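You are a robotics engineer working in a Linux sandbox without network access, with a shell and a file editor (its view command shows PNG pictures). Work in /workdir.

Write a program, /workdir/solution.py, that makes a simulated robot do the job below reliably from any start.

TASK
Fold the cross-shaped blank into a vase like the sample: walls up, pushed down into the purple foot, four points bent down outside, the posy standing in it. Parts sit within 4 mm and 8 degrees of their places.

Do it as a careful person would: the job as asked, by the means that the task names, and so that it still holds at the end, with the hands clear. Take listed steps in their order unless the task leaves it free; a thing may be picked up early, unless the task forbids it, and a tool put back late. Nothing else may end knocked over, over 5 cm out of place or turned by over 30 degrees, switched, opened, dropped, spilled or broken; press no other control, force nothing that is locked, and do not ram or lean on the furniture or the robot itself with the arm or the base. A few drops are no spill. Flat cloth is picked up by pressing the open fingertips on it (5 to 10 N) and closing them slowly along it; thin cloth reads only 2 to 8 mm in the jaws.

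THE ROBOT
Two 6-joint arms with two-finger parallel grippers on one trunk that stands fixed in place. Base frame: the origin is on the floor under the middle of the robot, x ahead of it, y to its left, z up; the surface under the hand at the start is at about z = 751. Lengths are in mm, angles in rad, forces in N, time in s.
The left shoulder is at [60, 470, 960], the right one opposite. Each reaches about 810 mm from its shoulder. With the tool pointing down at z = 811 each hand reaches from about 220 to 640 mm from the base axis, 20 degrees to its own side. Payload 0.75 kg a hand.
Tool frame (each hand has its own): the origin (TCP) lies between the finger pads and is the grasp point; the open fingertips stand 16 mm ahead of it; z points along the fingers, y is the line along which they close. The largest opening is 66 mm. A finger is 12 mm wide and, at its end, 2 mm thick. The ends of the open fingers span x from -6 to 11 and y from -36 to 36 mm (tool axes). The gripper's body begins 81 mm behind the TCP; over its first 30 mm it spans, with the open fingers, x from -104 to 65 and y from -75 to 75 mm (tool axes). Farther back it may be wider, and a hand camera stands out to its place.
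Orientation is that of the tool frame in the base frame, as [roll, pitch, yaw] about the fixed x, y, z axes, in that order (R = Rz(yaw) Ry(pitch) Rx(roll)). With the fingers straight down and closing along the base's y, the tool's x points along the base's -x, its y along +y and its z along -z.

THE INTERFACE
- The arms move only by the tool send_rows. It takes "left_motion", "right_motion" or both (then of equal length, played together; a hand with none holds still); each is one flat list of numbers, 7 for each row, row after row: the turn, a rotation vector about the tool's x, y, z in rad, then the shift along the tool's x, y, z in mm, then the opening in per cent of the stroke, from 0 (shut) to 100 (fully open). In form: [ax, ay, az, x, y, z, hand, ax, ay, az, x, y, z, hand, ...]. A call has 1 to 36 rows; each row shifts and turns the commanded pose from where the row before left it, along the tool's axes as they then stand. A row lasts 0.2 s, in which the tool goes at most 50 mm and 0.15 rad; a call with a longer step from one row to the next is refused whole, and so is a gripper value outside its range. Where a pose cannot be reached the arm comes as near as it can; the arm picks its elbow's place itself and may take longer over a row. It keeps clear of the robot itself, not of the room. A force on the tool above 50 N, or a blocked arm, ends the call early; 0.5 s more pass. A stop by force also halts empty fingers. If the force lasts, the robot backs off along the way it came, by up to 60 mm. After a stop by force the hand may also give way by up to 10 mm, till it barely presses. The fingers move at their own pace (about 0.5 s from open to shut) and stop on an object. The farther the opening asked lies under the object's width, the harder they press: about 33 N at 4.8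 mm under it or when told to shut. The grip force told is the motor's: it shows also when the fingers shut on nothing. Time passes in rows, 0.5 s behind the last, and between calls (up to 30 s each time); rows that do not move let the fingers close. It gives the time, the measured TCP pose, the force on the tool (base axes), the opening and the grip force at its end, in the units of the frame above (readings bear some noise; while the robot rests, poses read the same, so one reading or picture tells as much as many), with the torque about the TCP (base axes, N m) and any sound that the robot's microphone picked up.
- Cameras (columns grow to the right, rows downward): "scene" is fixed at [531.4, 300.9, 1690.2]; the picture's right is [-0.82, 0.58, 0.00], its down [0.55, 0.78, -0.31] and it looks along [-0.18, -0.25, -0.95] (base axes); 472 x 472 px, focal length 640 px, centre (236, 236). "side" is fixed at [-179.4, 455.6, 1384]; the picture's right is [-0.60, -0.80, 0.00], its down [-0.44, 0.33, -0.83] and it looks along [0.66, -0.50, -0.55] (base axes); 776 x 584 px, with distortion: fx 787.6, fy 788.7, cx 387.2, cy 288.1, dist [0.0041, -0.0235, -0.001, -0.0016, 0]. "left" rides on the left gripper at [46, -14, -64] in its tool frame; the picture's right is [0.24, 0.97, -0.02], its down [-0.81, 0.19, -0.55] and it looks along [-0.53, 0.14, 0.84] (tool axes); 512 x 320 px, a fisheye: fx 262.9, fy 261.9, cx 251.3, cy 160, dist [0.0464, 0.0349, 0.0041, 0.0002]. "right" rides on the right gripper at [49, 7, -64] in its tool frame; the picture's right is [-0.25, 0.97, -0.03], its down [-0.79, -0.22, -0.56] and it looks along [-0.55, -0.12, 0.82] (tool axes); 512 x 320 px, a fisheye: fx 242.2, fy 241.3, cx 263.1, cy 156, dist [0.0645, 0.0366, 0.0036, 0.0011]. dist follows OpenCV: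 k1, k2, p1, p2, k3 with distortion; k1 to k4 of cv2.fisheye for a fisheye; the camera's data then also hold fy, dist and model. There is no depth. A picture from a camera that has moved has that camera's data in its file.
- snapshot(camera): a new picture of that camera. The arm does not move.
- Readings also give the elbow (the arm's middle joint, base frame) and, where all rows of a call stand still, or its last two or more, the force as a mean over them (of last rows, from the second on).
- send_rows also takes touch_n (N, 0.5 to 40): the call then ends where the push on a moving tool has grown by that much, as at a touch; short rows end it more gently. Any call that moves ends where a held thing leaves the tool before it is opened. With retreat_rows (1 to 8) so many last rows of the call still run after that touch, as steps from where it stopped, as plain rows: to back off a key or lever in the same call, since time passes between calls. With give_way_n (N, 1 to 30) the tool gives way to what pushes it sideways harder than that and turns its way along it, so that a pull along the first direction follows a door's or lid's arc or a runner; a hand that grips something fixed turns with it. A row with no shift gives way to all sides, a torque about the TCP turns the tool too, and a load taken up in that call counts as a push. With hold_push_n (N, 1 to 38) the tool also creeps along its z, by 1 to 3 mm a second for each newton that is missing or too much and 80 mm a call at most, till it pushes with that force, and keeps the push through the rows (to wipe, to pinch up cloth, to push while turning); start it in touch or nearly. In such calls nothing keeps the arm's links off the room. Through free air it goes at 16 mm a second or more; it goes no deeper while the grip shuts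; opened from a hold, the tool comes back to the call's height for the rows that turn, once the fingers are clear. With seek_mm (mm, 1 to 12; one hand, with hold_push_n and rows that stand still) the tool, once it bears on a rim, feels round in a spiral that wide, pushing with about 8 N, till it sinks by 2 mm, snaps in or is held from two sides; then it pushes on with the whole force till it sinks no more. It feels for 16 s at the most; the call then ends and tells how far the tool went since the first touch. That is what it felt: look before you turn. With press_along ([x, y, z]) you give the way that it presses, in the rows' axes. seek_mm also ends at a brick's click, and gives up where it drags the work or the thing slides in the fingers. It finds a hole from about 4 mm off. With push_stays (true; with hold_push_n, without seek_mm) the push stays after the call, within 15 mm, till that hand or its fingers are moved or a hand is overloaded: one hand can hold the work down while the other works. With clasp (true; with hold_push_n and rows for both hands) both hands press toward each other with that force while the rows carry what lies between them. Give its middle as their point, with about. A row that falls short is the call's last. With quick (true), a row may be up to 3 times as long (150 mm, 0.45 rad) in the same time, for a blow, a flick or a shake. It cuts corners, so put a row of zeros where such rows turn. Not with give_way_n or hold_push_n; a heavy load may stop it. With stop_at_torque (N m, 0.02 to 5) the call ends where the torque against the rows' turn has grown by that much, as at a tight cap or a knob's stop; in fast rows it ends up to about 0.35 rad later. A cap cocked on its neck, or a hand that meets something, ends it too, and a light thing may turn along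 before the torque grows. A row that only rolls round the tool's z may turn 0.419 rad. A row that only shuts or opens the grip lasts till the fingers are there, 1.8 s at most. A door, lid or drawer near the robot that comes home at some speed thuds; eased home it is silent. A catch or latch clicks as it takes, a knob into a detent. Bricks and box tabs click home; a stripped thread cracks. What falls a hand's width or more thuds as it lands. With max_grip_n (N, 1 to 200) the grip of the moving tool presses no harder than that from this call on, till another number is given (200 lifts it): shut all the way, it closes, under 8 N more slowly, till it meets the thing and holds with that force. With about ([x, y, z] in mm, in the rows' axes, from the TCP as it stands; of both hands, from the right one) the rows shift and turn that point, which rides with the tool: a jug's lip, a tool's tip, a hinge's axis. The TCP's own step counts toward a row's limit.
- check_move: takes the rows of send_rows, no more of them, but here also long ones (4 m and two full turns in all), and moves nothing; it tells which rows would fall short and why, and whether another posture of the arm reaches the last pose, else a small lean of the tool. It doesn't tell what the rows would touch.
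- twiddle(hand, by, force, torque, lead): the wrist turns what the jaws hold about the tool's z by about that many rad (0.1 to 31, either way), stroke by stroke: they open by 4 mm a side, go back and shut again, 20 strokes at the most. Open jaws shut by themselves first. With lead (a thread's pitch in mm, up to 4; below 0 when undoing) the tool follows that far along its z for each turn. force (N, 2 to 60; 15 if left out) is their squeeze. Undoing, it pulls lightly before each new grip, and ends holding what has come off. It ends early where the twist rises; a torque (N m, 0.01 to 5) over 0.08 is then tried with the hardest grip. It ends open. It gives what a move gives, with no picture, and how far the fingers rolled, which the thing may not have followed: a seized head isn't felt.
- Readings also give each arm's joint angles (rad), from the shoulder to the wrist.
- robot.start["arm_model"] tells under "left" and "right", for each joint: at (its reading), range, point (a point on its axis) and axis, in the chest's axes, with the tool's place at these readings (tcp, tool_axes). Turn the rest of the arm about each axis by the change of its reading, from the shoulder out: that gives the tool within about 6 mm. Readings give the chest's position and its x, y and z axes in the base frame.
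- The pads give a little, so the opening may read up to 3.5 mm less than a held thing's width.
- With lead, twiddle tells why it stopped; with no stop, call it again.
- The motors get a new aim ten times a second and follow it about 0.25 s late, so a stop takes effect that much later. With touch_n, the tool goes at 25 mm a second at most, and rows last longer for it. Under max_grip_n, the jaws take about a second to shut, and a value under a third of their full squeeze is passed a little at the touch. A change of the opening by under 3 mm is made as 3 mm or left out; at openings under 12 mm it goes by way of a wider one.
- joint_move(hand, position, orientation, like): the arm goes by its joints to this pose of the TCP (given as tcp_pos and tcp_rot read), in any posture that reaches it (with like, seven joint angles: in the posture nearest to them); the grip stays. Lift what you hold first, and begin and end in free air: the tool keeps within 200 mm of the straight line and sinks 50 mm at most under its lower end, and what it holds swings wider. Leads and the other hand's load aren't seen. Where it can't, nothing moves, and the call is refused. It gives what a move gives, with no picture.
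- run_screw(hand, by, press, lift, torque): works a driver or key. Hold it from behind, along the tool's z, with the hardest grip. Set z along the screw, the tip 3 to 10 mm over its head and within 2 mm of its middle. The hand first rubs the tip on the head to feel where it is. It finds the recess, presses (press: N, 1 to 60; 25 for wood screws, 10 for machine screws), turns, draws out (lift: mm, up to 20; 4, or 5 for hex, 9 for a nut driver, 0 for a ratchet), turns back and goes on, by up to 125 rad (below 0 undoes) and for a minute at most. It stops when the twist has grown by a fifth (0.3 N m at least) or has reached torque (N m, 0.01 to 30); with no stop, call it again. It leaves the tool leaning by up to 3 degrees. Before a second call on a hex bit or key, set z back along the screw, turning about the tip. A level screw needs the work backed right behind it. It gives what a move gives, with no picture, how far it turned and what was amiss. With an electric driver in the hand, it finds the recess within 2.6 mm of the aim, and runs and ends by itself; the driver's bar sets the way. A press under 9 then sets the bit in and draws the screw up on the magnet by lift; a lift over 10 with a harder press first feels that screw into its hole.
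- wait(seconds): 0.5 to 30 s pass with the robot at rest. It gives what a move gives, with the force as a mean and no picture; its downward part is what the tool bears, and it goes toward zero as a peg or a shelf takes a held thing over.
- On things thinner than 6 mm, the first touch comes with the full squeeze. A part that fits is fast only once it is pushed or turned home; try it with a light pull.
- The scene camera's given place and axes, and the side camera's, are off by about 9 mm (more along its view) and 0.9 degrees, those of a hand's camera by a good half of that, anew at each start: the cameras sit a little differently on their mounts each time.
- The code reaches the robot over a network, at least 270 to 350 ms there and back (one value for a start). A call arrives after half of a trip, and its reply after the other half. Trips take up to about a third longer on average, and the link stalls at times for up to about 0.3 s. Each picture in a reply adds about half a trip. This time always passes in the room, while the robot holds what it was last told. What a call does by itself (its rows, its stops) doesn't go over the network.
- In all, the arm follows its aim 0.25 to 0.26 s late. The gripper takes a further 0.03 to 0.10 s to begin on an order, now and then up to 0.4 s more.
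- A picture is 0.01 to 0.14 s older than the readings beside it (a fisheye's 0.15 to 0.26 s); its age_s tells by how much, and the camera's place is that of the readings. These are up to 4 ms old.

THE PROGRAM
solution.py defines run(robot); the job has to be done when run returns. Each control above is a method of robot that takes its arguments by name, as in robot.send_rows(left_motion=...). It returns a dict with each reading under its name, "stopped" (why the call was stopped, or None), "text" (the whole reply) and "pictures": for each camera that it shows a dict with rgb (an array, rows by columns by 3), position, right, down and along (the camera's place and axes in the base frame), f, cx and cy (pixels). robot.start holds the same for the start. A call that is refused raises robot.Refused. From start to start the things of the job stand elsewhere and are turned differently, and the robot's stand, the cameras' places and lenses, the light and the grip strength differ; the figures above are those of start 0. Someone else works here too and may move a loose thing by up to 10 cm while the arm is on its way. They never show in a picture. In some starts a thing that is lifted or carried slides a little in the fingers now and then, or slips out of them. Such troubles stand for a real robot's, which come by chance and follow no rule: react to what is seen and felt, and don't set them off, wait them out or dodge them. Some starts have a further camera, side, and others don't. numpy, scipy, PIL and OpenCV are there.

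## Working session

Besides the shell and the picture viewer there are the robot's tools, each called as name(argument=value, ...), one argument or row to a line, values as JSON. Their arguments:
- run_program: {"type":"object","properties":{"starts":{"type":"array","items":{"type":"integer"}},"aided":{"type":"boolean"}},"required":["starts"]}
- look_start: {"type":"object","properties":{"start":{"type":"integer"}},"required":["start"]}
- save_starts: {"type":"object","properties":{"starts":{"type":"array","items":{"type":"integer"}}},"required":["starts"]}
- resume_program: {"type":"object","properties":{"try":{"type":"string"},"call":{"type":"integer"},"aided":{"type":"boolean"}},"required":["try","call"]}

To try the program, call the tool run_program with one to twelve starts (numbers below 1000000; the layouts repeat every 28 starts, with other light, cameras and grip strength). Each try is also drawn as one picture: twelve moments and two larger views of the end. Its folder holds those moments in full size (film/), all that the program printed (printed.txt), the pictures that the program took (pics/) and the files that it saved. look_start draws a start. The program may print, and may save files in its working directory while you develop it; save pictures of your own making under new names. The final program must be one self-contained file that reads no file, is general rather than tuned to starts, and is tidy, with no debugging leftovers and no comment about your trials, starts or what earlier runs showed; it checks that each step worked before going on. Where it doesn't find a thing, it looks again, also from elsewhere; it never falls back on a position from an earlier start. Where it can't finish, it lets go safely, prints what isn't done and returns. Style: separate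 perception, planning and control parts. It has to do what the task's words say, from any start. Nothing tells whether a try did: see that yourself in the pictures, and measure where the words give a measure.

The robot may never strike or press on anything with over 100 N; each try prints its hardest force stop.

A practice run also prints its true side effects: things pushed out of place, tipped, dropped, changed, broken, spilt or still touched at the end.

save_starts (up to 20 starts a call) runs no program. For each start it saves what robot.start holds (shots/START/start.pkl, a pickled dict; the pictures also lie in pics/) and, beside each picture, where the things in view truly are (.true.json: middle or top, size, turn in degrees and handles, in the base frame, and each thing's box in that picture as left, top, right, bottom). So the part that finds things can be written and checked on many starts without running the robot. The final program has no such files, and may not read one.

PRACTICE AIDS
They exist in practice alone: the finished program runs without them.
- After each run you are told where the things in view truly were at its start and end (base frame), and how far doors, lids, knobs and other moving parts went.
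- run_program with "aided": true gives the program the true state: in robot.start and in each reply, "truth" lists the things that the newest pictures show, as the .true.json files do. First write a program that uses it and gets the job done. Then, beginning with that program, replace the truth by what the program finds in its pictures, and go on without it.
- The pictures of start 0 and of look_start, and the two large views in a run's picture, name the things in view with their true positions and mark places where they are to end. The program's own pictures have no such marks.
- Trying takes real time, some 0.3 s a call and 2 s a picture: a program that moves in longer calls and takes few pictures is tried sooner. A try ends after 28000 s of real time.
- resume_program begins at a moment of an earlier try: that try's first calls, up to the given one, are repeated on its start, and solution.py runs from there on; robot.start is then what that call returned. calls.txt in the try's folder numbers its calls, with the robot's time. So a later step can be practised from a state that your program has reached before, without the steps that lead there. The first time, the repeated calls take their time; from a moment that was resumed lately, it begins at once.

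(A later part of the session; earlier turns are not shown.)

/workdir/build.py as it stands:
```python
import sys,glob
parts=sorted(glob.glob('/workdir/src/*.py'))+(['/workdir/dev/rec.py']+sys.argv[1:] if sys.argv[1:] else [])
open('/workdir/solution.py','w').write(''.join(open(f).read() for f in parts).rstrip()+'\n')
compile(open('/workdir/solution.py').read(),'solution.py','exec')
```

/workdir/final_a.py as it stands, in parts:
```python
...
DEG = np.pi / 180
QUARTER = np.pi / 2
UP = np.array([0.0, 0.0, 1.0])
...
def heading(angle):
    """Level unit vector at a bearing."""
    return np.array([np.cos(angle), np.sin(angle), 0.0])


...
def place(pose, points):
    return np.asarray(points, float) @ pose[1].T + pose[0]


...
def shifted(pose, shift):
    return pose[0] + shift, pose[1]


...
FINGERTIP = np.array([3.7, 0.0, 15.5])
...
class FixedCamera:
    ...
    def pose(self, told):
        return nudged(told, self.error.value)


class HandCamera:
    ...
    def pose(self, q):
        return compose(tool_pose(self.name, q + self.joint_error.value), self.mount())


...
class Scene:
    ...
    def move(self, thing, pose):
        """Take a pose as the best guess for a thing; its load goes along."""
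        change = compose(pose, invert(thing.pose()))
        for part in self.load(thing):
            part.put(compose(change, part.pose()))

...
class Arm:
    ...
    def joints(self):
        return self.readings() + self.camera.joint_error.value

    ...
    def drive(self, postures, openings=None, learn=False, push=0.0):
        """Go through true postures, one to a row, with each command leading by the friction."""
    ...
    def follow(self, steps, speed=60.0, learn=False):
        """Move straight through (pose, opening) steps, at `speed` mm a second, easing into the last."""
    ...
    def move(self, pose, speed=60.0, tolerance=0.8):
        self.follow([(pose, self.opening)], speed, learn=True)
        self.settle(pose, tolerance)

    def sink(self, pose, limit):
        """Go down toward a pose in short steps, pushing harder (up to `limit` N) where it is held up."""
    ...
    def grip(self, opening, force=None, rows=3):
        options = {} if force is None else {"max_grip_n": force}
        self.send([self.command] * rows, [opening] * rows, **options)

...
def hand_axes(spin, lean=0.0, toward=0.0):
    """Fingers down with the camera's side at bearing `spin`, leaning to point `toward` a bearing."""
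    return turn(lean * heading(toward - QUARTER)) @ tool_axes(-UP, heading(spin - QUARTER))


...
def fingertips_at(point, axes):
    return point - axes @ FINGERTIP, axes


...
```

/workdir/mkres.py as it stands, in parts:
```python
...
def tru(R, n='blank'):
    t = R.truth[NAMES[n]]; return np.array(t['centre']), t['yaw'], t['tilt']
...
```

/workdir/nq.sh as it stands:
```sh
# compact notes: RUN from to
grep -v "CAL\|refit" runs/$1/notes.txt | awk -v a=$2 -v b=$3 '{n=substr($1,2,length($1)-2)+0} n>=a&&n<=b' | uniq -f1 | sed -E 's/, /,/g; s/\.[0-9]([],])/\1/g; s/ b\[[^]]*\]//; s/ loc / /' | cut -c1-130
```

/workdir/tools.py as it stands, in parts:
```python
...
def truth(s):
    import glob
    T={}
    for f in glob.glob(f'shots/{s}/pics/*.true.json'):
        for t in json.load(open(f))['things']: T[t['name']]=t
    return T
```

View /workdir/v/end.png

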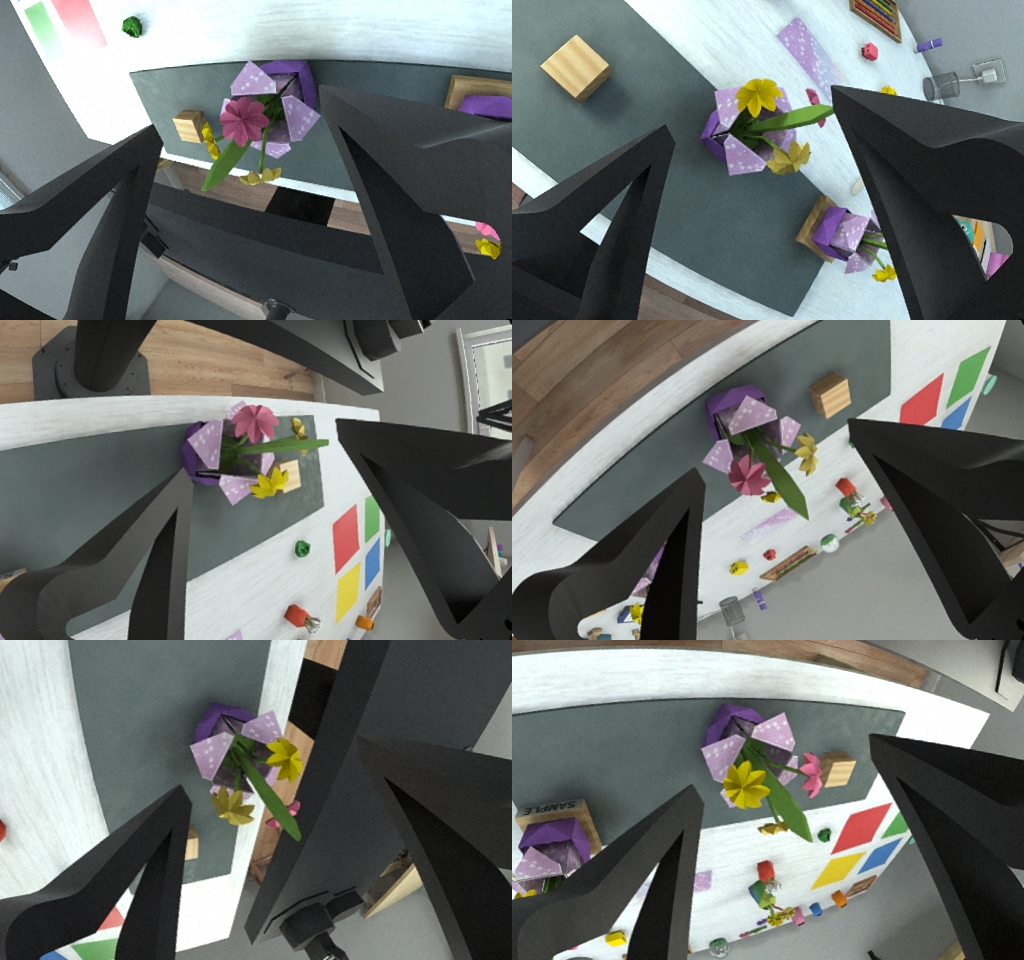

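```bash
cd /workdir && bash nq.sh 035_start62 215 341; python tr.py 035_start62 "range(236,256)" o
```

```text
[216] shut 0.0 25.9
[226] #16 0.98 foot [327,-35,755] y-135 t0.1 ERR [3,0,-1] y0 T0
[226] #17 0.76 blank [327,-35,759] y45 t1.2 ERR [3,0,-2] y0 T1 B[89,90,89,88,1,22,24,19]
[233] AT right Bend [58,35,70,0,76,103]
[238] shut 1.7 32.9
[247] #18 0.98 foot [326,-36,755] y-136 t0.1 ERR [2,0,-1] y0 T0
[247] #19 0.86 blank [326,-36,759] y45 t0.5 ERR [2,-0,-1] y1 T0 B[88,90,89,87,108,22,24,19]
[254] AT right Bend [58,35,69,0,76,13]
[259] shut 1.7 33.3
[268] #20 0.99 foot [327,-40,755] y-135 t0.1 ERR [2,0,-1] y-0 T0
[268] #21 0.87 blank [327,-40,759] y45 t0.4 ERR [2,1,-2] y0 T1 B[88,88,89,89,107,108,24,20]
[272] AT right Bend [58,34,70,0,76,102]
[277] shut 1.7 33.1
[286] #22 0.98 foot [329,-37,755] y-135 t0.1 ERR [2,0,-1] y-0 T0
[286] #23 0.84 blank [329,-37,760] y45 t0.8 ERR [2,1,-1] y-0 T0 B[89,87,88,90,107,108,108,20]
[291] AT right Bend [58,35,69,0,76,13]
[296] shut 1.7 33.4
[305] #24 1.00 foot [328,-35,755] y-135 t0.1 ERR [2,0,-1] y-0 T0
[305] #25 0.85 blank [328,-35,760] y45 t0.2 ERR [2,-0,-0] y-0 T0 B[90,89,88,88,107,107,107,108]
[311] AT right Carry [53,-1,109,0,72,126]
[313] shut 4.1 17.0
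[317] #26 0.77 posy [324,-36,848] y133 t1.1 ERR [1,0,0] y-1 T1
[338] #27 0.95 foot [328,-35,755] y-135 t0.0 ERR [2,0,-1] y-0 T0
[338] #28 0.77 blank [328,-35,759] y45 t0.6 ERR [2,0,-1] y-0 T0 B[90,90,87,88,107,107,107,108]
[338] #29 0.74 posy [329,-34,759] y134 t0.4 ERR [1,-1,-2] y-2 T0
[339] cpu 54
[341] END | blank [326,-35,761] y-45 t0 |  foot [326,-36,775] y45 t0 |  posy [332,-30,848] y136 t0 | wall 87.4 87.8 89.8 89.5 | po
236 sr18 tip[335 -28 840] g65  o[-19 -42 -22 -41]
237 sr34 tip[347 -17 812] g15  o[-19 -161 -22 -24]
238 sr3 tip[347 -17 812] g2  o[-19 -178 -22 -24]
239 w o[-19 -178 -22 -24]
240 sr3 tip[346 -17 812] g30  o[-19 -148 -22 -24]
241 sr20 tip[353 -12 878] g66  o[-19 -108 -22 -24]
242 sr6 tip[286 26 921] g66  o[-19 -108 -22 -24]
243 right o[-19 -108 -22 -24]
244 sr20 tip[425 -32 908] g66  o[-19 -108 -22 -24]
245 right o[-19 -108 -22 -24]
246 scene o[-19 -108 -22 -24]
247 side o[-19 -108 -22 -24]
248 sr29 tip[328 -38 881] g14  o[-19 -108 -22 -24]
249 sr2 tip[328 -38 880] g14  o[-19 -108 -22 -24]
250 sr2 tip[328 -39 881] g14  o[-19 -108 -22 -24]
251 sr2 tip[328 -38 884] g14  o[-19 -108 -22 -24]
252 right o[-19 -108 -22 -24]
253 scene o[-19 -108 -22 -24]
254 side o[-19 -108 -22 -24]
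255 sr8 tip[330 -37 844] g14  o[-19 -108 -22 -24]
```

```bash
cd /workdir && cat > dev/x6.py <<'E'
def trial(W, R):
    S = W.scene; arm = W.rig.arms['right']; home = arm.pose()
    out = 45 * DEG; roll = np.sign(home[1][:, 1] @ heading(out))
    f0 = tru(R, 'foot')[0]
    crease0 = place(home, FINGERTIP) + 20 * UP
    def at(beyond, above, gap, side=0, inner=False):
        axes = hand_axes(out + roll * QUARTER)
        crease = crease0 + (tru(R, 'foot')[0] - f0) * [1, 1, 0]
        tip = crease + beyond * heading(out) + above * UP + side * heading(out + QUARTER)
        return fingertips_at(tip - roll * gap / 2 * axes[:, 1], axes), gap
    def now(): return R.truth['blossom vase blank back point']['now']
    def release(tag):
        held, g = now(), arm.gap
        arm.grip(26); arm.follow([at(18, 12, 26)], 25); R.wait(seconds=2); print(tag, 'held', held, 'gap', g, 'rest', now())
    def enter(): arm.move(at(16, 8, 26)[0]); arm.follow([at(14, -4, 22), at(13, -12, 19), at(9, -20, 14), at(5, -20, 14)], 15)
    release('first')
    for depth in (6, 3):
        enter(); o = []
        for s in (0, 8, 16, -8, -16):
            arm.follow([at(6, -depth, 13, s)], 15); arm.grip(0, 200); R.wait(seconds=4); o.append((now(), arm.gap)); arm.grip(13)
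        release(f'depth {depth} {o}')
    enter(); arm.follow([at(6, -7, 13)], 15); arm.grip(0, 4, rows=8)
    p = arm.pose()
    try: arm.follow([(shifted(p, s * heading(out + QUARTER)), 0) for s in (15, -15, 15, -15, 0)], 40)
    except Setback as e: print(e)
    arm.grip(0, 200); release('rub')
    for _ in range(6):
        enter(); arm.grip(0, 200); arm.grip(26); arm.follow([at(18, 12, 26)], 60)
    release('six more')
    arm.grip(0); arm.move(at(1, 8, 0)[0]); arm.sink(at(1, -6, 0)[0], 25); R.wait(seconds=10); print('pressed', now(), W.rig.reading['right_ft_force']); arm.follow([at(1, 12, 0)], 30); print(now())
    arm.grip(26); enter(); arm.grip(0, 200); arm.drive([arm.joints()], push=25); R.wait(seconds=30); arm.drive([arm.joints()]); release('pinch+push')
E
python mkres.py 035_start62 239 dev/x6.py
```

```text
(no output)
```

resume_program(
  try="035_start62",
  call=239,
  aided=true,
)

```text
start 62: the program ran to its end; ended at 987 s after 148 calls; force stops 0; side effects: none; picture: runs/037_start62/film.png
truly, at the start (base frame, mm): purple vase foot middle [326.0, -40.0, 775.0], turned 44.0 degrees; blossom vase blank middle [331.0, 143.0, 787.0], turned -85.0 degrees; paper posy middle [284.0, -140.0, 843.0], turned 105.0 degrees; blossom vase blank right wall middle [336.0, 81.0, 787.0], turned to -0.2 degrees (shut 90.0, open 0.0); blossom vase blank right point middle [340.0, 33.0, 787.0], turned to -0.0 degrees (shut -122.0, open 0.0); blossom vase blank back wall middle [393.0, 149.0, 787.0], turned to -0.1 degrees (shut 90.0, open 0.0); blossom vase blank front wall middle [268.0, 138.0, 787.0], turned to -0.1 degrees (shut 90.0, open 0.0); blossom vase blank back point middle [441.0, 153.0, 787.0], turned to -0.0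 degrees (shut -122.0, open 0.0); blossom vase blank left wall middle [325.0, 206.0, 787.0], turned to -0.2 degrees (shut 90.0, open 0.0); sample vase middle [374.0, -256.0, 854.0], turned -91.0 degrees; blossom vase blank front point middle [220.0, 134.0, 787.0], turned to -0.0 degrees (shut -122.0, open 0.0); folding board middle [325.0, -10.0, 768.0], turned -91.0 degrees; blossom vase blank left point middle [321.0, 254.0, 787.0], turned to -0.0 degrees (shut -122.0, open 0.0); crumpled green paper ball middle [511.0, 173.0, 761.0], turned -88.0 degrees; bone folder middle [506.0, -395.0, 752.0], turned 2.0 degrees; cotton swab middle [599.0, 44.0, 785.0], turned -99.0 degrees
truly, at the end (base frame, mm): purple vase foot middle [309.0, -52.0, 775.0], turned 45.0 degrees; blossom vase blank middle [309.0, -52.0, 762.0], turned -45.0 degrees; paper posy middle [265.0, -195.0, 843.0], turned 108.0 degrees; blossom vase blank back point middle [337.0, -24.0, 832.0], turned to -107.7 degrees (shut -122.0, open 0.0); blossom vase blank right point middle [333.0, -75.0, 846.0], turned to -19.6 degrees (shut -122.0, open 0.0); blossom vase blank left point middle [287.0, -30.0, 846.0], turned to -21.6 degrees (shut -122.0, open 0.0); blossom vase blank back wall middle [328.0, -33.0, 798.0], turned to 88.4 degrees (shut 90.0, open 0.0); blossom vase blank front point middle [287.0, -75.0, 846.0], turned to -23.7 degrees (shut -122.0, open 0.0); blossom vase blank right wall middle [328.0, -71.0, 799.0], turned to 88.0 degrees (shut 90.0, open 0.0); blossom vase blank left wall middle [290.0, -33.0, 799.0], turned to 89.2 degrees (shut 90.0, open 0.0); blossom vase blank front wall middle [290.0, -71.0, 799.0], turned to 88.9 degrees (shut 90.0, open 0.0); folding board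 middle [324.0, -10.0, 768.0], turned -91.0 degrees; sample vase middle [374.0, -256.0, 854.0], turned -91.0 degrees; cotton swab middle [599.0, 44.0, 785.0], turned -99.0 degrees; crumpled green paper ball middle [511.0, 173.0, 761.0], turned -88.0 degrees; cotton swab middle [603.0, 51.0, 785.0], turned 14.0 degrees
truly, parts that move: blossom vase blank right wall turns from 90 (shut) to 0 (open) degrees: -0.2 at the start, -0.3 to 103.7 on the way, 88 at the end; blossom vase blank right point turns from -122 (shut) to 0 (open) degrees: -0 at the start, -44 to -0 on the way, -19.6 at the end; blossom vase blank back wall turns from 90 (shut) to 0 (open) degrees: -0.1 at the start, -0.4 to 105.4 on the way, 88.4 at the end; blossom vase blank front wall turns from 90 (shut) to 0 (open) degrees: -0.1 at the start, -0.3 to 103.2 on the way, 88.9 at the end; blossom vase blank back point turns from -122 (shut) to 0 (open) degrees: -0 at the start, -178 to 3.1 on the way, -107.7 at the end; blossom vase blank left wall turns from 90 (shut) to 0 (open) degrees: -0.2 at the start, -1.1 to 104.3 on the way, 89.2 at the end; blossom vase blank front point turns from -122 (shut) to 0 (open) degrees: -0 at the start, -40.8 to -0 on the way, -23.7 at the end; blossom vase blank left point turns from -122 (shut) to 0 (open) degrees: -0 at the start, -45.7 to -0 on the way, -21.6 at the end
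first held -178.0 gap 1.7 rest -107.7
depth 6 [(-178.0, 1.4), (-178.0, 1.4), (-178.0, 1.4), (-178.0, 1.4), (-178.0, 1.4)] held -138.4 gap 13.3 rest -107.7
depth 3 [(-178.0, 2.7), (-178.0, 1.4), (-178.0, 1.4), (-178.0, 1.4), (-178.0, 1.4)] held -129.2 gap 13.3 rest -107.7
rub held -178.0 gap 2.0 rest -107.7
six more held -107.7 gap 25.8 rest -107.7
pressed -107.5 [2.2, 3.1, 26.3]
-107.5
pinch+push held -178.0 gap 1.7 rest -107.7
```

```bash
cd /workdir && python build.py && cmp solution.py final_a.py && echo same
```

```text
same
```

run_program(
  starts=[14001,28002,42008,56009,70011,84015,98016,112018,126019,140021,154024,168027],
)

```text
start 14001: the program ran to its end; ended at 1011 s after 394 calls; force stops 0; side effects: none; picture: runs/038_start14001/film.png
truly, at the start (base frame, mm): purple vase foot middle [478.0, -87.0, 766.0], turned -172.0 degrees; blossom vase blank middle [351.0, 160.0, 779.0], turned -86.0 degrees; paper posy middle [330.0, -130.0, 834.0], turned -37.0 degrees; blossom vase blank right wall middle [356.0, 98.0, 779.0], turned to -0.2 degrees (shut 90.0, open 0.0); blossom vase blank front wall middle [288.0, 156.0, 779.0], turned to -0.1 degrees (shut 90.0, open 0.0); blossom vase blank right point middle [359.0, 50.0, 779.0], turned to -0.0 degrees (shut -122.0, open 0.0); blossom vase blank back wall middle [414.0, 165.0, 779.0], turned to -0.1 degrees (shut 90.0, open 0.0); blossom vase blank front point middle [240.0, 152.0, 779.0], turned to -0.0 degrees (shut -122.0, open 0.0); blossom vase blank left wall middle [347.0, 223.0, 779.0], turned to -0.2 degrees (shut 90.0, open 0.0); blossom vase blank back point middle [462.0, 169.0, 779.0], turned to -0.0 degrees (shut -122.0, open 0.0); blossom vase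 blank left point middle [343.0, 271.0, 779.0], turned to -0.0 degrees (shut -122.0, open 0.0); folding board middle [364.0, 12.0, 759.0], turned -87.0 degrees; sample vase middle [429.0, -229.0, 846.0], turned -87.0 degrees; crumpled green paper ball middle [548.0, 215.0, 753.0], turned -39.0 degrees; red paper vase middle [655.0, 43.0, 761.0], turned -140.0 degrees
truly, at the end (base frame, mm): purple vase foot middle [375.0, -54.0, 767.0], turned -175.0 degrees; blossom vase blank middle [376.0, -54.0, 753.0], turned 5.0 degrees; paper posy middle [377.0, -59.0, 840.0], turned 11.0 degrees; sample vase middle [429.0, -229.0, 846.0], turned -87.0 degrees; wooden plaque middle [522.0, -633.0, 742.0], turned -37.0 degrees; wooden plaque middle [570.0, -490.0, 742.0], turned -72.0 degrees
truly, parts that move: blossom vase blank right wall turns from 90 (shut) to 0 (open) degrees: -0.2 at the start, -1.4 to 106.8 on the way, 89.8 at the end; blossom vase blank front wall turns from 90 (shut) to 0 (open) degrees: -0.1 at the start, -0.9 to 107.1 on the way, 88.5 at the end; blossom vase blank right point turns from -122 (shut) to 0 (open) degrees: -0 at the start, -178 to -0 on the way, -107.5 at the end; blossom vase blank back wall turns from 90 (shut) to 0 (open) degrees: -0.1 at the start, -0.2 to 107.2 on the way, 88.8 at the end; blossom vase blank front point turns from -122 (shut) to 0 (open) degrees: -0 at the start, -178 to -0 on the way, -107.4 at the end; blossom vase blank left wall turns from 90 (shut) to 0 (open) degrees: -0.2 at the start, -0.5 to 102.3 on the way, 87.4 at the end; blossom vase blank back point turns from -122 (shut) to 0 (open) degrees: -0 at the start, -178 to -0 on the way, -107.4 at the end; blossom vase blank left point turns from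 -122 (shut) to 0 (open) degrees: -0 at the start, -178 to 0.1 on the way, -107.5 at the end
The vase is finished.

start 28002: the program ran to its end; ended at 1223 s after 514 calls; force stops 0; side effects: none; picture: runs/038_start28002/film.png
truly, at the start (base frame, mm): purple vase foot middle [499.0, -54.0, 786.0], turned 78.0 degrees; blossom vase blank middle [534.0, 181.0, 798.0], turned 67.0 degrees; paper posy middle [487.0, -196.0, 854.0], turned 1.0 degrees; blossom vase blank back point middle [432.0, 224.0, 798.0], turned to -0.0 degrees (shut -122.0, open 0.0); blossom vase blank back wall middle [476.0, 206.0, 798.0], turned to -0.1 degrees (shut 90.0, open 0.0); blossom vase blank left point middle [492.0, 79.0, 798.0], turned to -0.0 degrees (shut -122.0, open 0.0); blossom vase blank left wall middle [510.0, 123.0, 798.0], turned to -0.1 degrees (shut 90.0, open 0.0); blossom vase blank right wall middle [559.0, 240.0, 798.0], turned to -0.2 degrees (shut 90.0, open 0.0); blossom vase blank front wall middle [593.0, 157.0, 798.0], turned to -0.1 degrees (shut 90.0, open 0.0); folding board middle [542.0, 29.0, 779.0], turned -86.0 degrees; blossom vase blank right point middle [577.0, 284.0, 798.0], turned to -0.0 degrees (shut -122.0, open 0.0); blossom vase blank front point middle [637.0, 139.0, 798.0], turned to -0.0 degrees (shut -122.0, open 0.0)
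truly, at the end (base frame, mm): purple vase foot middle [460.0, 279.0, 786.0], turned 104.0 degrees; blossom vase blank middle [460.0, 279.0, 772.0], turned -76.0 degrees; paper posy middle [463.0, 272.0, 859.0], turned 8.0 degrees; blossom vase blank left point middle [451.0, 318.0, 843.0], turned to -107.5 degrees (shut -122.0, open 0.0); blossom vase blank front point middle [421.0, 269.0, 843.0], turned to -107.3 degrees (shut -122.0, open 0.0); blossom vase blank left wall middle [454.0, 305.0, 809.0], turned to 87.9 degrees (shut 90.0, open 0.0); blossom vase blank front wall middle [434.0, 272.0, 809.0], turned to 87.7 degrees (shut 90.0, open 0.0); blossom vase blank back point middle [497.0, 288.0, 843.0], turned to -107.4 degrees (shut -122.0, open 0.0); blossom vase blank right point middle [469.0, 242.0, 843.0], turned to -107.5 degrees (shut -122.0, open 0.0); blossom vase blank back wall middle [486.0, 285.0, 809.0], turned to 89.5 degrees (shut 90.0, open 0.0); blossom vase blank right wall middle [467.0, 253.0, 809.0], turned to 89.4 degrees (shut 90.0, open 0.0)
truly, parts that move: blossom vase blank back point turns from -122 (shut) to 0 (open) degrees: -0 at the start, -178 to -0 on the way, -107.4 at the end; blossom vase blank back wall turns from 90 (shut) to 0 (open) degrees: -0.1 at the start, -0.1 to 108.9 on the way, 89.5 at the end; blossom vase blank left point turns from -122 (shut) to 0 (open) degrees: -0 at the start, -178 to -0 on the way, -107.5 at the end; blossom vase blank left wall turns from 90 (shut) to 0 (open) degrees: -0.1 at the start, -1.6 to 108.5 on the way, 87.9 at the end; blossom vase blank right wall turns from 90 (shut) to 0 (open) degrees: -0.2 at the start, -0.7 to 107.8 on the way, 89.4 at the end; blossom vase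 blank front wall turns from 90 (shut) to 0 (open) degrees: -0.1 at the start, -1.3 to 108.3 on the way, 87.7 at the end; blossom vase blank right point turns from -122 (shut) to 0 (open) degrees: -0 at the start, -178 to -0 on the way, -107.5 at the end; blossom vase blank front point turns from -122 (shut) to 0 (open) degrees: -0 at the start, -178 to -0 on the way, -107.3 at the end
The vase is finished.

start 42008: the program ran to its end; ended at 998 s after 403 calls; force stops 0; side effects: none; picture: runs/038_start42008/film.png
truly, at the start (base frame, mm): purple vase foot middle [480.0, -32.0, 774.0], turned 43.0 degrees; blossom vase blank middle [408.0, 168.0, 786.0], turned -82.0 degrees; paper posy middle [344.0, -146.0, 841.0], turned -139.0 degrees; blossom vase blank front wall middle [345.0, 160.0, 786.0], turned to -0.1 degrees (shut 90.0, open 0.0); blossom vase blank right wall middle [416.0, 106.0, 786.0], turned to -0.2 degrees (shut 90.0, open 0.0); sample vase middle [426.0, -232.0, 853.0], turned -94.0 degrees; blossom vase blank left wall middle [399.0, 231.0, 786.0], turned to -0.2 degrees (shut 90.0, open 0.0); blossom vase blank back wall middle [470.0, 177.0, 786.0], turned to -0.1 degrees (shut 90.0, open 0.0); blossom vase blank front point middle [298.0, 153.0, 786.0], turned to -0.0 degrees (shut -122.0, open 0.0); blossom vase blank right point middle [423.0, 58.0, 785.0], turned to -0.0 degrees (shut -122.0, open 0.0); blossom vase blank left point middle [393.0, 278.0, 785.0], turned to -0.0 degrees (shut -122.0, open 0.0); blossom vase blank back point middle [518.0, 183.0, 786.0], turned to -0.0 degrees (shut -122.0, open 0.0); folding board middle [392.0, 16.0, 766.0], turned -94.0 degrees; crumpled green paper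 ball middle [585.0, 256.0, 761.0], turned -106.0 degrees; bone folder middle [524.0, -373.0, 750.0], turned -33.0 degrees; yellow paper flower middle [706.0, 127.0, 797.0], turned -136.0 degrees
truly, at the end (base frame, mm): purple vase foot middle [381.0, 46.0, 774.0], turned 59.0 degrees; blossom vase blank middle [381.0, 46.0, 760.0], turned 149.0 degrees; paper posy middle [376.0, 50.0, 846.0], turned -117.0 degrees; wooden plaque middle [487.0, -497.0, 749.0], turned -69.0 degrees; sample vase middle [426.0, -234.0, 853.0], turned -94.0 degrees; wooden plaque middle [468.0, -630.0, 749.0], turned -100.0 degrees; bone folder middle [524.0, -373.0, 750.0], turned -33.0 degrees
truly, parts that move: blossom vase blank front wall turns from 90 (shut) to 0 (open) degrees: -0.1 at the start, -0.4 to 104.6 on the way, 89.2 at the end; blossom vase blank right wall turns from 90 (shut) to 0 (open) degrees: -0.2 at the start, -1 to 104.8 on the way, 87.9 at the end; blossom vase blank left wall turns from 90 (shut) to 0 (open) degrees: -0.2 at the start, -0.5 to 104.5 on the way, 89.4 at the end; blossom vase blank back wall turns from 90 (shut) to 0 (open) degrees: -0.1 at the start, -0.2 to 103.7 on the way, 88.1 at the end; blossom vase blank front point turns from -122 (shut) to 0 (open) degrees: -0 at the start, -178 to -0 on the way, -107.4 at the end; blossom vase blank right point turns from -122 (shut) to 0 (open) degrees: -0 at the start, -178 to -0 on the way, -107.5 at the end; blossom vase blank left point turns from -122 (shut) to 0 (open) degrees: -0 at the start, -178 to -0 on the way, -107.4 at the end; blossom vase blank back point turns from -122 (shut) to 0 (open) degrees: -0 at the start, -178 to -0 on the way, -107.3 at the end
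Setback: the left arm stopped (out of reach).
Setback: the left arm stopped (out of reach).
The vase is finished.

start 56009: the program ran to its end; ended at 919 s after 355 calls; force stops 0; side effects: none; picture: runs/038_start56009/film.png
truly, at the start (base frame, mm): purple vase foot middle [489.0, -49.0, 767.0], turned -124.0 degrees; blossom vase blank middle [376.0, 147.0, 780.0], turned 100.0 degrees; paper posy middle [329.0, -118.0, 836.0], turned -29.0 degrees; sample vase middle [433.0, -250.0, 847.0], turned -89.0 degrees; blossom vase blank back point middle [267.0, 128.0, 780.0], turned to -0.0 degrees (shut -122.0, open 0.0); blossom vase blank back wall middle [314.0, 136.0, 780.0], turned to -0.1 degrees (shut 90.0, open 0.0); blossom vase blank left wall middle [387.0, 85.0, 780.0], turned to -0.2 degrees (shut 90.0, open 0.0); blossom vase blank left point middle [395.0, 37.0, 780.0], turned to -0.0 degrees (shut -122.0, open 0.0); blossom vase blank right wall middle [366.0, 209.0, 780.0], turned to -0.2 degrees (shut 90.0, open 0.0); blossom vase blank front wall middle [438.0, 157.0, 780.0], turned to -0.1 degrees (shut 90.0, open 0.0); blossom vase blank right point middle [358.0, 256.0, 780.0], turned to -0.0 degrees (shut -122.0, open 0.0); folding board middle [377.0, -6.0, 761.0], turned -89.0 degrees; blossom vase blank front point middle [486.0, 165.0, 780.0], turned to -0.0 degrees (shut -122.0, open 0.0); bone folder middle [577.0, -343.0, 745.0], turned -19.0 degrees; crumpled green paper ball middle [555.0, 186.0, 755.0], turned -93.0 degrees; lilac blossom paper middle [646.0, -81.0, 743.0], its own corners [[680.0, -5.0, 742.0], [685.0, -154.0, 742.0], [684.0, -154.0, 742.0], [680.0, -5.0, 742.0]], 51% lying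 open
truly, at the end (base frame, mm): purple vase foot middle [314.0, 36.0, 768.0], turned -110.0 degrees; blossom vase blank middle [314.0, 36.0, 754.0], turned -20.0 degrees; paper posy middle [310.0, 40.0, 841.0], turned -115.0 degrees; sample vase middle [433.0, -250.0, 847.0], turned -89.0 degrees; wooden plaque middle [528.0, -532.0, 744.0], turned -56.0 degrees; red origami paper middle [576.0, 377.0, 742.0], its own corners [[494.0, 445.0, 742.0], [509.0, 295.0, 745.0], [658.0, 310.0, 742.0], [643.0, 460.0, 745.0]], 100% lying open; green origami paper middle [575.0, 583.0, 742.0], its own corners [[504.0, 662.0, 745.0], [496.0, 512.0, 742.0], [646.0, 504.0, 746.0], [654.0, 653.0, 742.0]], 100% lying open
truly, parts that move: blossom vase blank back point turns from -122 (shut) to 0 (open) degrees: -0 at the start, -178 to -0 on the way, -107.4 at the end; blossom vase blank back wall turns from 90 (shut) to 0 (open) degrees: -0.1 at the start, -0.5 to 104.8 on the way, 88.2 at the end; blossom vase blank left wall turns from 90 (shut) to 0 (open) degrees: -0.2 at the start, -1.5 to 105.8 on the way, 88.3 at the end; blossom vase blank left point turns from -122 (shut) to 0 (open) degrees: -0 at the start, -178 to -0 on the way, -107.5 at the end; blossom vase blank right wall turns from 90 (shut) to 0 (open) degrees: -0.2 at the start, -1.6 to 104.7 on the way, 89 at the end; blossom vase blank front wall turns from 90 (shut) to 0 (open) degrees: -0.1 at the start, -0.1 to 102.9 on the way, 89.1 at the end; blossom vase blank right point turns from -122 (shut) to 0 (open) degrees: -0 at the start, -178 to -0 on the way, -107.5 at the end; blossom vase blank front point turns from -122 (shut) to 0 (open) degrees: -0 at the start, -178 to -0 on the way, -107.4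 at the end
The vase is finished.

start 70011: the program ran to its end; ended at 848 s after 319 calls; force stops 0; side effects: none; picture: runs/038_start70011/film.png
truly, at the start (base frame, mm): purple vase foot middle [320.0, -106.0, 767.0], turned 174.0 degrees; blossom vase blank middle [373.0, 82.0, 779.0], turned 68.0 degrees; paper posy middle [466.0, -74.0, 835.0], turned 123.0 degrees; blossom vase blank left wall middle [349.0, 23.0, 779.0], turned to -0.2 degrees (shut 90.0, open 0.0); blossom vase blank back wall middle [314.0, 105.0, 779.0], turned to -0.1 degrees (shut 90.0, open 0.0); blossom vase blank left point middle [330.0, -21.0, 779.0], turned to -0.0 degrees (shut -122.0, open 0.0); blossom vase blank front wall middle [431.0, 58.0, 779.0], turned to -0.1 degrees (shut 90.0, open 0.0); blossom vase blank back point middle [270.0, 124.0, 779.0], turned to -0.0 degrees (shut -122.0, open 0.0); blossom vase blank right wall middle [397.0, 140.0, 779.0], turned to -0.1 degrees (shut 90.0, open 0.0); blossom vase blank front point middle [475.0, 39.0, 779.0], turned to -0.0 degrees (shut -122.0, open 0.0); blossom vase blank right point middle [415.0, 184.0, 779.0], turned to -0.0 degrees (shut -122.0, open 0.0); folding board middle [377.0, -63.0, 760.0], turned -88.0 degrees; crumpled green paper ball middle [537.0, 203.0, 753.0], turned -77.0 degrees; sample vase middle [437.0, -306.0, 846.0], turned -88.0 degrees; red paper vase middle [647.0, 82.0, 761.0], turned -123.0 degrees; lilac blossom paper middle [639.0, -74.0, 742.0], its own corners [[674.0, 2.0, 741.0], [677.0, -148.0, 741.0], [677.0, -148.0, 741.0], [673.0, 2.0, 741.0]], 51% lying open
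truly, at the end (base frame, mm): purple vase foot middle [320.0, -102.0, 767.0], turned 174.0 degrees; paper posy middle [325.0, -103.0, 840.0], turned 82.0 degrees; sample vase middle [437.0, -306.0, 846.0], turned -88.0 degrees; blossom vase blank front point middle [316.0, -141.0, 824.0], turned to -107.4 degrees (shut -122.0, open 0.0); blossom vase blank front wall middle [317.0, -129.0, 790.0], turned to 88.4 degrees (shut 90.0, open 0.0); blossom vase blank right point middle [359.0, -106.0, 824.0], turned to -107.5 degrees (shut -122.0, open 0.0); blossom vase blank left point middle [281.0, -98.0, 824.0], turned to -107.5 degrees (shut -122.0, open 0.0); wooden plaque middle [575.0, -529.0, 743.0], turned -93.0 degrees
truly, parts that move: blossom vase blank left wall turns from 90 (shut) to 0 (open) degrees: -0.2 at the start, -0.7 to 105 on the way, 88.5 at the end; blossom vase blank back wall turns from 90 (shut) to 0 (open) degrees: -0.1 at the start, -0.6 to 106 on the way, 88.8 at the end; blossom vase blank left point turns from -122 (shut) to 0 (open) degrees: -0 at the start, -178 to -0 on the way, -107.5 at the end; blossom vase blank front wall turns from 90 (shut) to 0 (open) degrees: -0.1 at the start, -0.4 to 105 on the way, 88.4 at the end; blossom vase blank back point turns from -122 (shut) to 0 (open) degrees: -0 at the start, -178 to 0.5 on the way, -107.4 at the end; blossom vase blank right wall turns from 90 (shut) to 0 (open) degrees: -0.1 at the start, -0.8 to 99.7 on the way, 88.7 at the end; blossom vase blank front point turns from -122 (shut) to 0 (open) degrees: -0 at the start, -178 to -0 on the way, -107.4 at the end; blossom vase blank right point turns from -122 (shut) to 0 (open) degrees: -0 at the start, -178 to -0 on the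 way, -107.5 at the end
The vase is finished.

start 84015: the program ran to its end; ended at 945 s after 362 calls; force stops 0; side effects: none; picture: runs/038_start84015/film.png
truly, at the start (base frame, mm): purple vase foot middle [440.0, -58.0, 781.0], turned -92.0 degrees; blossom vase blank middle [419.0, 126.0, 793.0], turned -84.0 degrees; paper posy middle [349.0, -157.0, 848.0], turned -155.0 degrees; sample vase middle [429.0, -268.0, 860.0], turned -96.0 degrees; blossom vase blank front wall middle [356.0, 119.0, 793.0], turned to -0.1 degrees (shut 90.0, open 0.0); blossom vase blank front point middle [309.0, 114.0, 793.0], turned to -0.0 degrees (shut -122.0, open 0.0); blossom vase blank left wall middle [412.0, 189.0, 793.0], turned to -0.2 degrees (shut 90.0, open 0.0); blossom vase blank right wall middle [426.0, 64.0, 793.0], turned to -0.2 degrees (shut 90.0, open 0.0); blossom vase blank left point middle [407.0, 237.0, 793.0], turned to -0.0 degrees (shut -122.0, open 0.0); blossom vase blank back wall middle [482.0, 133.0, 793.0], turned to -0.1 degrees (shut 90.0, open 0.0); blossom vase blank right point middle [431.0, 16.0, 793.0], turned to -0.0 degrees (shut -122.0, open 0.0); blossom vase blank back point middle [529.0, 138.0, 793.0], turned to -0.0 degrees (shut -122.0, open 0.0); folding board middle [401.0, -19.0, 773.0], turned -96.0 degrees; crumpled green paper ball middle [602.0, 202.0, 767.0], turned -66.0 degrees; bone folder middle [660.0, -386.0, 757.0], turned -34.0 degrees; wooden plaque middle [583.0, -475.0, 756.0], turned -142.0 degrees
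truly, at the end (base frame, mm): purple vase foot middle [418.0, -79.0, 781.0], turned -87.0 degrees; blossom vase blank middle [418.0, -79.0, 767.0], turned -177.0 degrees; paper posy middle [416.0, -72.0, 853.0], turned -173.0 degrees; sample vase middle [429.0, -268.0, 860.0], turned -96.0 degrees; wooden plaque middle [583.0, -475.0, 756.0], turned -142.0 degrees; blossom vase blank back point middle [420.0, -118.0, 838.0], turned to -107.4 degrees (shut -122.0, open 0.0)
truly, parts that move: blossom vase blank front wall turns from 90 (shut) to 0 (open) degrees: -0.1 at the start, -0.7 to 101.9 on the way, 88.8 at the end; blossom vase blank front point turns from -122 (shut) to 0 (open) degrees: -0 at the start, -178 to 0.1 on the way, -107.3 at the end; blossom vase blank left wall turns from 90 (shut) to 0 (open) degrees: -0.2 at the start, -0.9 to 104.2 on the way, 89.1 at the end; blossom vase blank right wall turns from 90 (shut) to 0 (open) degrees: -0.2 at the start, -1.9 to 104.9 on the way, 88.2 at the end; blossom vase blank left point turns from -122 (shut) to 0 (open) degrees: -0 at the start, -178 to -0 on the way, -107.4 at the end; blossom vase blank back wall turns from 90 (shut) to 0 (open) degrees: -0.1 at the start, -0.5 to 103.4 on the way, 88.5 at the end; blossom vase blank right point turns from -122 (shut) to 0 (open) degrees: -0 at the start, -178 to -0 on the way, -107.5 at the end; blossom vase blank back point turns from -122 (shut) to 0 (open) degrees: -0 at the start, -178 to -0 on the way, -107.4 at the end
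The vase is finished.

start 98016: the program ran to its end; ended at 934 s after 370 calls; force stops 0; side effects: none; picture: runs/038_start98016/film.png
truly, at the start (base frame, mm): purple vase foot middle [398.0, -156.0, 780.0], turned -13.0 degrees; blossom vase blank middle [348.0, 3.0, 792.0], turned -99.0 degrees; paper posy middle [277.0, -101.0, 847.0], turned 79.0 degrees; blossom vase blank front wall middle [286.0, 13.0, 792.0], turned to -0.1 degrees (shut 90.0, open 0.0); blossom vase blank front point middle [238.0, 21.0, 792.0], turned to -0.0 degrees (shut -122.0, open 0.0); blossom vase blank right wall middle [338.0, -59.0, 792.0], turned to -0.2 degrees (shut 90.0, open 0.0); blossom vase blank left wall middle [358.0, 65.0, 792.0], turned to -0.2 degrees (shut 90.0, open 0.0); blossom vase blank right point middle [330.0, -107.0, 792.0], turned to -0.0 degrees (shut -122.0, open 0.0); blossom vase blank back wall middle [410.0, -7.0, 792.0], turned to -0.1 degrees (shut 90.0, open 0.0); sample vase middle [339.0, -395.0, 859.0], turned -98.0 degrees; blossom vase blank left point middle [366.0, 113.0, 792.0], turned to -0.0 degrees (shut -122.0, open 0.0); blossom vase blank back point middle [458.0, -15.0, 792.0], turned to -0.0 degrees (shut -122.0, open 0.0); folding board middle [324.0, -145.0, 772.0], turned -98.0 degrees; bone folder middle [550.0, -459.0, 757.0], turned -44.0 degrees; crumpled green paper ball middle [522.0, 70.0, 767.0], turned -49.0 degrees; lilac blossom paper middle [600.0, -189.0, 755.0], its own corners [[643.0, -118.0, 754.0], [629.0, -267.0, 754.0], [629.0, -267.0, 754.0], [643.0, -118.0, 754.0]], 51% lying open
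truly, at the end (base frame, mm): purple vase foot middle [382.0, -177.0, 780.0], turned -4.0 degrees; blossom vase blank middle [382.0, -177.0, 766.0], turned 176.0 degrees; paper posy middle [389.0, -177.0, 853.0], turned 88.0 degrees; sample vase middle [339.0, -395.0, 859.0], turned -98.0 degrees; blossom vase blank back point middle [379.0, -216.0, 837.0], turned to -107.3 degrees (shut -122.0, open 0.0); blossom vase blank right point middle [343.0, -175.0, 837.0], turned to -107.5 degrees (shut -122.0, open 0.0); wooden plaque middle [431.0, -621.0, 755.0], turned -72.0 degrees; blossom vase blank back wall middle [380.0, -204.0, 803.0], turned to 88.3 degrees (shut 90.0, open 0.0); blossom vase blank left point middle [420.0, -179.0, 837.0], turned to -107.5 degrees (shut -122.0, open 0.0); blossom vase blank right wall middle [355.0, -175.0, 803.0], turned to 88.4 degrees (shut 90.0, open 0.0); bone folder middle [550.0, -459.0, 757.0], turned -44.0 degrees; blossom vase blank left wall middle [408.0, -179.0, 803.0], turned to 88.8 degrees (shut 90.0, open 0.0); blossom vase blank front point middle [384.0, -139.0, 837.0], turned to -107.4 degrees (shut -122.0, open 0.0); blossom vase blank front wall middle [383.0, -150.0, 803.0], turned to 89.0 degrees (shut 90.0, open 0.0)
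truly, parts that move: blossom vase blank front wall turns from 90 (shut) to 0 (open) degrees: -0.1 at the start, -0.2 to 102.9 on the way, 89 at the end; blossom vase blank front point turns from -122 (shut) to 0 (open) degrees: -0 at the start, -178 to -0 on the way, -107.4 at the end; blossom vase blank right wall turns from 90 (shut) to 0 (open) degrees: -0.2 at the start, -0.6 to 103.8 on the way, 88.4 at the end; blossom vase blank left wall turns from 90 (shut) to 0 (open) degrees: -0.2 at the start, -0.2 to 102.2 on the way, 88.8 at the end; blossom vase blank right point turns from -122 (shut) to 0 (open) degrees: -0 at the start, -178 to -0 on the way, -107.5 at the end; blossom vase blank back wall turns from 90 (shut) to 0 (open) degrees: -0.1 at the start, -0.3 to 104.9 on the way, 88.3 at the end; blossom vase blank left point turns from -122 (shut) to 0 (open) degrees: -0 at the start, -178 to -0 on the way, -107.5 at the end; blossom vase blank back point turns from -122 (shut) to 0 (open) degrees: -0 at the start, -178 to -0 on the way, -107.3 at the end
The vase is finished.

start 112018: the program ran to its end; ended at 941 s after 376 calls; force stops 0; side effects: none; picture: runs/038_start112018/film.png
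truly, at the start (base frame, mm): purple vase foot middle [441.0, -20.0, 772.0], turned -157.0 degrees; blossom vase blank middle [369.0, 124.0, 784.0], turned 104.0 degrees; paper posy middle [314.0, -185.0, 840.0], turned -111.0 degrees; sample vase middle [400.0, -273.0, 851.0], turned -92.0 degrees; blossom vase blank back wall middle [308.0, 109.0, 784.0], turned to -0.1 degrees (shut 90.0, open 0.0); blossom vase blank back point middle [262.0, 97.0, 784.0], turned to -0.0 degrees (shut -122.0, open 0.0); blossom vase blank left wall middle [384.0, 63.0, 784.0], turned to -0.2 degrees (shut 90.0, open 0.0); blossom vase blank right wall middle [354.0, 185.0, 784.0], turned to -0.2 degrees (shut 90.0, open 0.0); blossom vase blank front wall middle [431.0, 139.0, 784.0], turned to -0.1 degrees (shut 90.0, open 0.0); blossom vase blank left point middle [396.0, 16.0, 784.0], turned to -0.0 degrees (shut -122.0, open 0.0); blossom vase blank right point middle [343.0, 232.0, 784.0], turned to -0.0 degrees (shut -122.0, open 0.0); blossom vase blank front point middle [477.0, 150.0, 784.0], turned to -0.0 degrees (shut -122.0, open 0.0); folding board middle [358.0, -26.0, 765.0], turned -92.0 degrees; crumpled green paper ball middle [521.0, 175.0, 760.0], turned -126.0 degrees; bone folder middle [557.0, -352.0, 749.0], turned 19.0 degrees; lilac blossom paper middle [635.0, -96.0, 747.0], its own corners [[669.0, -21.0, 746.0], [673.0, -171.0, 746.0], [673.0, -171.0, 746.0], [669.0, -21.0, 746.0]], 51% lying open
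truly, at the end (base frame, mm): purple vase foot middle [400.0, -57.0, 772.0], turned -173.0 degrees; blossom vase blank middle [401.0, -57.0, 758.0], turned 7.0 degrees; paper posy middle [395.0, -55.0, 845.0], turned -90.0 degrees; sample vase middle [400.0, -273.0, 851.0], turned -92.0 degrees; wooden plaque middle [550.0, -518.0, 748.0], turned -82.0 degrees; bone folder middle [557.0, -352.0, 749.0], turned 19.0 degrees
truly, parts that move: blossom vase blank back wall turns from 90 (shut) to 0 (open) degrees: -0.1 at the start, -0.8 to 103.7 on the way, 88.7 at the end; blossom vase blank back point turns from -122 (shut) to 0 (open) degrees: -0 at the start, -178 to -0 on the way, -107.3 at the end; blossom vase blank left wall turns from 90 (shut) to 0 (open) degrees: -0.2 at the start, -1.5 to 104.2 on the way, 87.3 at the end; blossom vase blank right wall turns from 90 (shut) to 0 (open) degrees: -0.2 at the start, -0.3 to 102.9 on the way, 90 at the end; blossom vase blank front wall turns from 90 (shut) to 0 (open) degrees: -0.1 at the start, -0.8 to 103 on the way, 88.5 at the end; blossom vase blank left point turns from -122 (shut) to 0 (open) degrees: -0 at the start, -178 to 0.2 on the way, -107.6 at the end; blossom vase blank right point turns from -122 (shut) to 0 (open) degrees: -0 at the start, -178 to -0 on the way, -107.4 at the end; blossom vase blank front point turns from -122 (shut) to 0 (open) degrees: -0 at the start, -178 to -0 on the way, -107.4 at the end
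The vase is finished.

start 126019: the program ran to its end; ended at 1576 s after 587 calls; force stops 0; side effects: vase blank right is still touched; vase blank right point is still touched; vase blank left is still touched; vase blank left point is still touched; picture: runs/038_start126019/film.png
truly, at the start (base frame, mm): purple vase foot middle [496.0, -31.0, 771.0], turned -62.0 degrees; blossom vase blank middle [381.0, 140.0, 783.0], turned 87.0 degrees; paper posy middle [348.0, -129.0, 839.0], turned -71.0 degrees; blossom vase blank right wall middle [384.0, 203.0, 783.0], turned to -0.2 degrees (shut 90.0, open 0.0); blossom vase blank right point middle [387.0, 251.0, 783.0], turned to -0.0 degrees (shut -122.0, open 0.0); blossom vase blank back wall middle [318.0, 144.0, 783.0], turned to -0.1 degrees (shut 90.0, open 0.0); blossom vase blank front wall middle [444.0, 137.0, 783.0], turned to -0.1 degrees (shut 90.0, open 0.0); blossom vase blank back point middle [270.0, 147.0, 783.0], turned to -0.0 degrees (shut -122.0, open 0.0); blossom vase blank left wall middle [377.0, 77.0, 783.0], turned to -0.2 degrees (shut 90.0, open 0.0); blossom vase blank front point middle [492.0, 134.0, 783.0], turned to -0.0 degrees (shut -122.0, open 0.0); blossom vase blank left point middle [374.0, 30.0, 783.0], turned to -0.0 degrees (shut -122.0, open 0.0); crumpled green paper ball middle [544.0, 142.0, 758.0], turned -39.0 degrees; sample vase middle [467.0, -251.0, 850.0], turned -85.0 degrees; folding board middle [395.0, -11.0, 764.0], turned -85.0 degrees; red origami paper middle [595.0, 348.0, 745.0], its own corners [[510.0, 412.0, 745.0], [530.0, 264.0, 748.0], [679.0, 283.0, 745.0], [659.0, 432.0, 748.0]], 100% lying open; red paper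 vase middle [666.0, 85.0, 765.0], turned -70.0 degrees
truly, at the end (base frame, mm): purple vase foot middle [304.0, -445.0, 1002.0], turned 0.0 degrees; blossom vase blank middle [305.0, -441.0, 993.0], turned -91.0 degrees; paper posy middle [356.0, -303.0, 775.0], turned 8.0 degrees; blossom vase blank front point middle [270.0, -463.0, 1074.0], turned to -22.4 degrees (shut -122.0, open 0.0); blossom vase blank right point middle [302.0, -504.0, 1062.0], turned to -12.7 degrees (shut -122.0, open 0.0); blossom vase blank back point middle [337.0, -464.0, 1074.0], turned to -35.0 degrees (shut -122.0, open 0.0); blossom vase blank left point middle [303.0, -432.0, 1077.0], turned to -75.2 degrees (shut -122.0, open 0.0); blossom vase blank right wall middle [303.0, -482.0, 1020.0], turned to 80.7 degrees (shut 90.0, open 0.0); blossom vase blank front wall middle [277.0, -451.0, 1028.0], turned to 88.6 degrees (shut 90.0, open 0.0); blossom vase blank back wall middle [331.0, -452.0, 1029.0], turned to 88.4 degrees (shut 90.0, open 0.0); blossom vase blank left wall middle [304.0, -429.0, 1035.0], turned to 94.3 degrees (shut 90.0, open 0.0); sample vase middle [467.0, -244.0, 850.0], turned -85.0 degrees; wooden plaque middle [578.0, -513.0, 747.0], turned -115.0 degrees; green origami paper middle [586.0, 553.0, 745.0], its own corners [[513.0, 629.0, 748.0], [510.0, 479.0, 745.0], [660.0, 476.0, 748.0], [663.0, 626.0, 745.0]], 100% lying open
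truly, parts that move: blossom vase blank right wall turns from 90 (shut) to 0 (open) degrees: -0.2 at the start, -0.6 to 108.4 on the way, 80.7 at the end; blossom vase blank right point turns from -122 (shut) to 0 (open) degrees: -0 at the start, -22.7 to -0 on the way, -12.7 at the end; blossom vase blank back wall turns from 90 (shut) to 0 (open) degrees: -0.1 at the start, -0.1 to 108.7 on the way, 88.4 at the end; blossom vase blank front wall turns from 90 (shut) to 0 (open) degrees: -0.1 at the start, -0.5 to 108.9 on the way, 88.6 at the end; blossom vase blank back point turns from -122 (shut) to 0 (open) degrees: -0 at the start, -67.9 to 0.7 on the way, -35 at the end; blossom vase blank left wall turns from 90 (shut) to 0 (open) degrees: -0.2 at the start, -0.7 to 108.2 on the way, 94.3 at the end; blossom vase blank front point turns from -122 (shut) to 0 (open) degrees: -0 at the start, -44.5 to -0 on the way, -22.4 at the end; blossom vase blank left point turns from -122 (shut) to 0 (open) degrees: -0 at the start, -83.2 to -0 on the way, -75.2 at the end
Setback: the blank is not seen in the hand.
Setback: the blank was not found.
Setback: the point did not yield.
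Setback: the blank was not found.
Setback: the blank was not found.
Setback: the blank was not found.
Setback: the blank was not found.
Not done: blank set in the foot; blank pushed down; four points bent down; posy standing in the vase.

start 140021: the program ran to its end; ended at 1014 s after 429 calls; force stops 0; side effects: none; picture: runs/038_start140021/film.png
truly, at the start (base frame, mm): purple vase foot middle [479.0, -75.0, 783.0], turned -132.0 degrees; blossom vase blank middle [390.0, 102.0, 795.0], turned -73.0 degrees; paper posy middle [485.0, 32.0, 851.0], turned 112.0 degrees; blossom vase blank front wall middle [330.0, 84.0, 795.0], turned to -0.1 degrees (shut 90.0, open 0.0); blossom vase blank left wall middle [372.0, 162.0, 795.0], turned to -0.2 degrees (shut 90.0, open 0.0); blossom vase blank front point middle [284.0, 70.0, 795.0], turned to -0.0 degrees (shut -122.0, open 0.0); blossom vase blank left point middle [359.0, 208.0, 795.0], turned to -0.0 degrees (shut -122.0, open 0.0); blossom vase blank right wall middle [409.0, 42.0, 795.0], turned to -0.2 degrees (shut 90.0, open 0.0); blossom vase blank back wall middle [451.0, 120.0, 795.0], turned to -0.1 degrees (shut 90.0, open 0.0); blossom vase blank right point middle [422.0, -4.0, 795.0], turned to -0.0 degrees (shut -122.0, open 0.0); blossom vase blank back point middle [497.0, 134.0, 795.0], turned to -0.0 degrees (shut -122.0, open 0.0); folding board middle [405.0, -48.0, 776.0], turned -86.0 degrees; sample vase middle [473.0, -289.0, 862.0], turned -86.0 degrees; crumpled green paper ball middle [529.0, 328.0, 770.0], turned -123.0 degrees; cotton swab middle [705.0, 163.0, 798.0], turned -68.0 degrees; cotton swab middle [705.0, 168.0, 794.0], turned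 -93.0 degrees
truly, at the end (base frame, mm): purple vase foot middle [413.0, -80.0, 783.0], turned -118.0 degrees; blossom vase blank middle [413.0, -80.0, 769.0], turned 152.0 degrees; paper posy middle [415.0, -76.0, 856.0], turned 154.0 degrees; sample vase middle [473.0, -289.0, 862.0], turned -86.0 degrees; crumpled green paper ball middle [529.0, 328.0, 770.0], turned -123.0 degrees; red origami paper middle [566.0, 433.0, 757.0], its own corners [[481.0, 496.0, 757.0], [504.0, 348.0, 760.0], [652.0, 370.0, 757.0], [629.0, 518.0, 760.0]], 100% lying open; blossom vase blank back point middle [395.0, -116.0, 840.0], turned to -107.4 degrees (shut -122.0, open 0.0); green origami paper middle [555.0, 638.0, 757.0], its own corners [[481.0, 713.0, 760.0], [479.0, 563.0, 757.0], [629.0, 562.0, 761.0], [630.0, 712.0, 757.0]], 100% lying open
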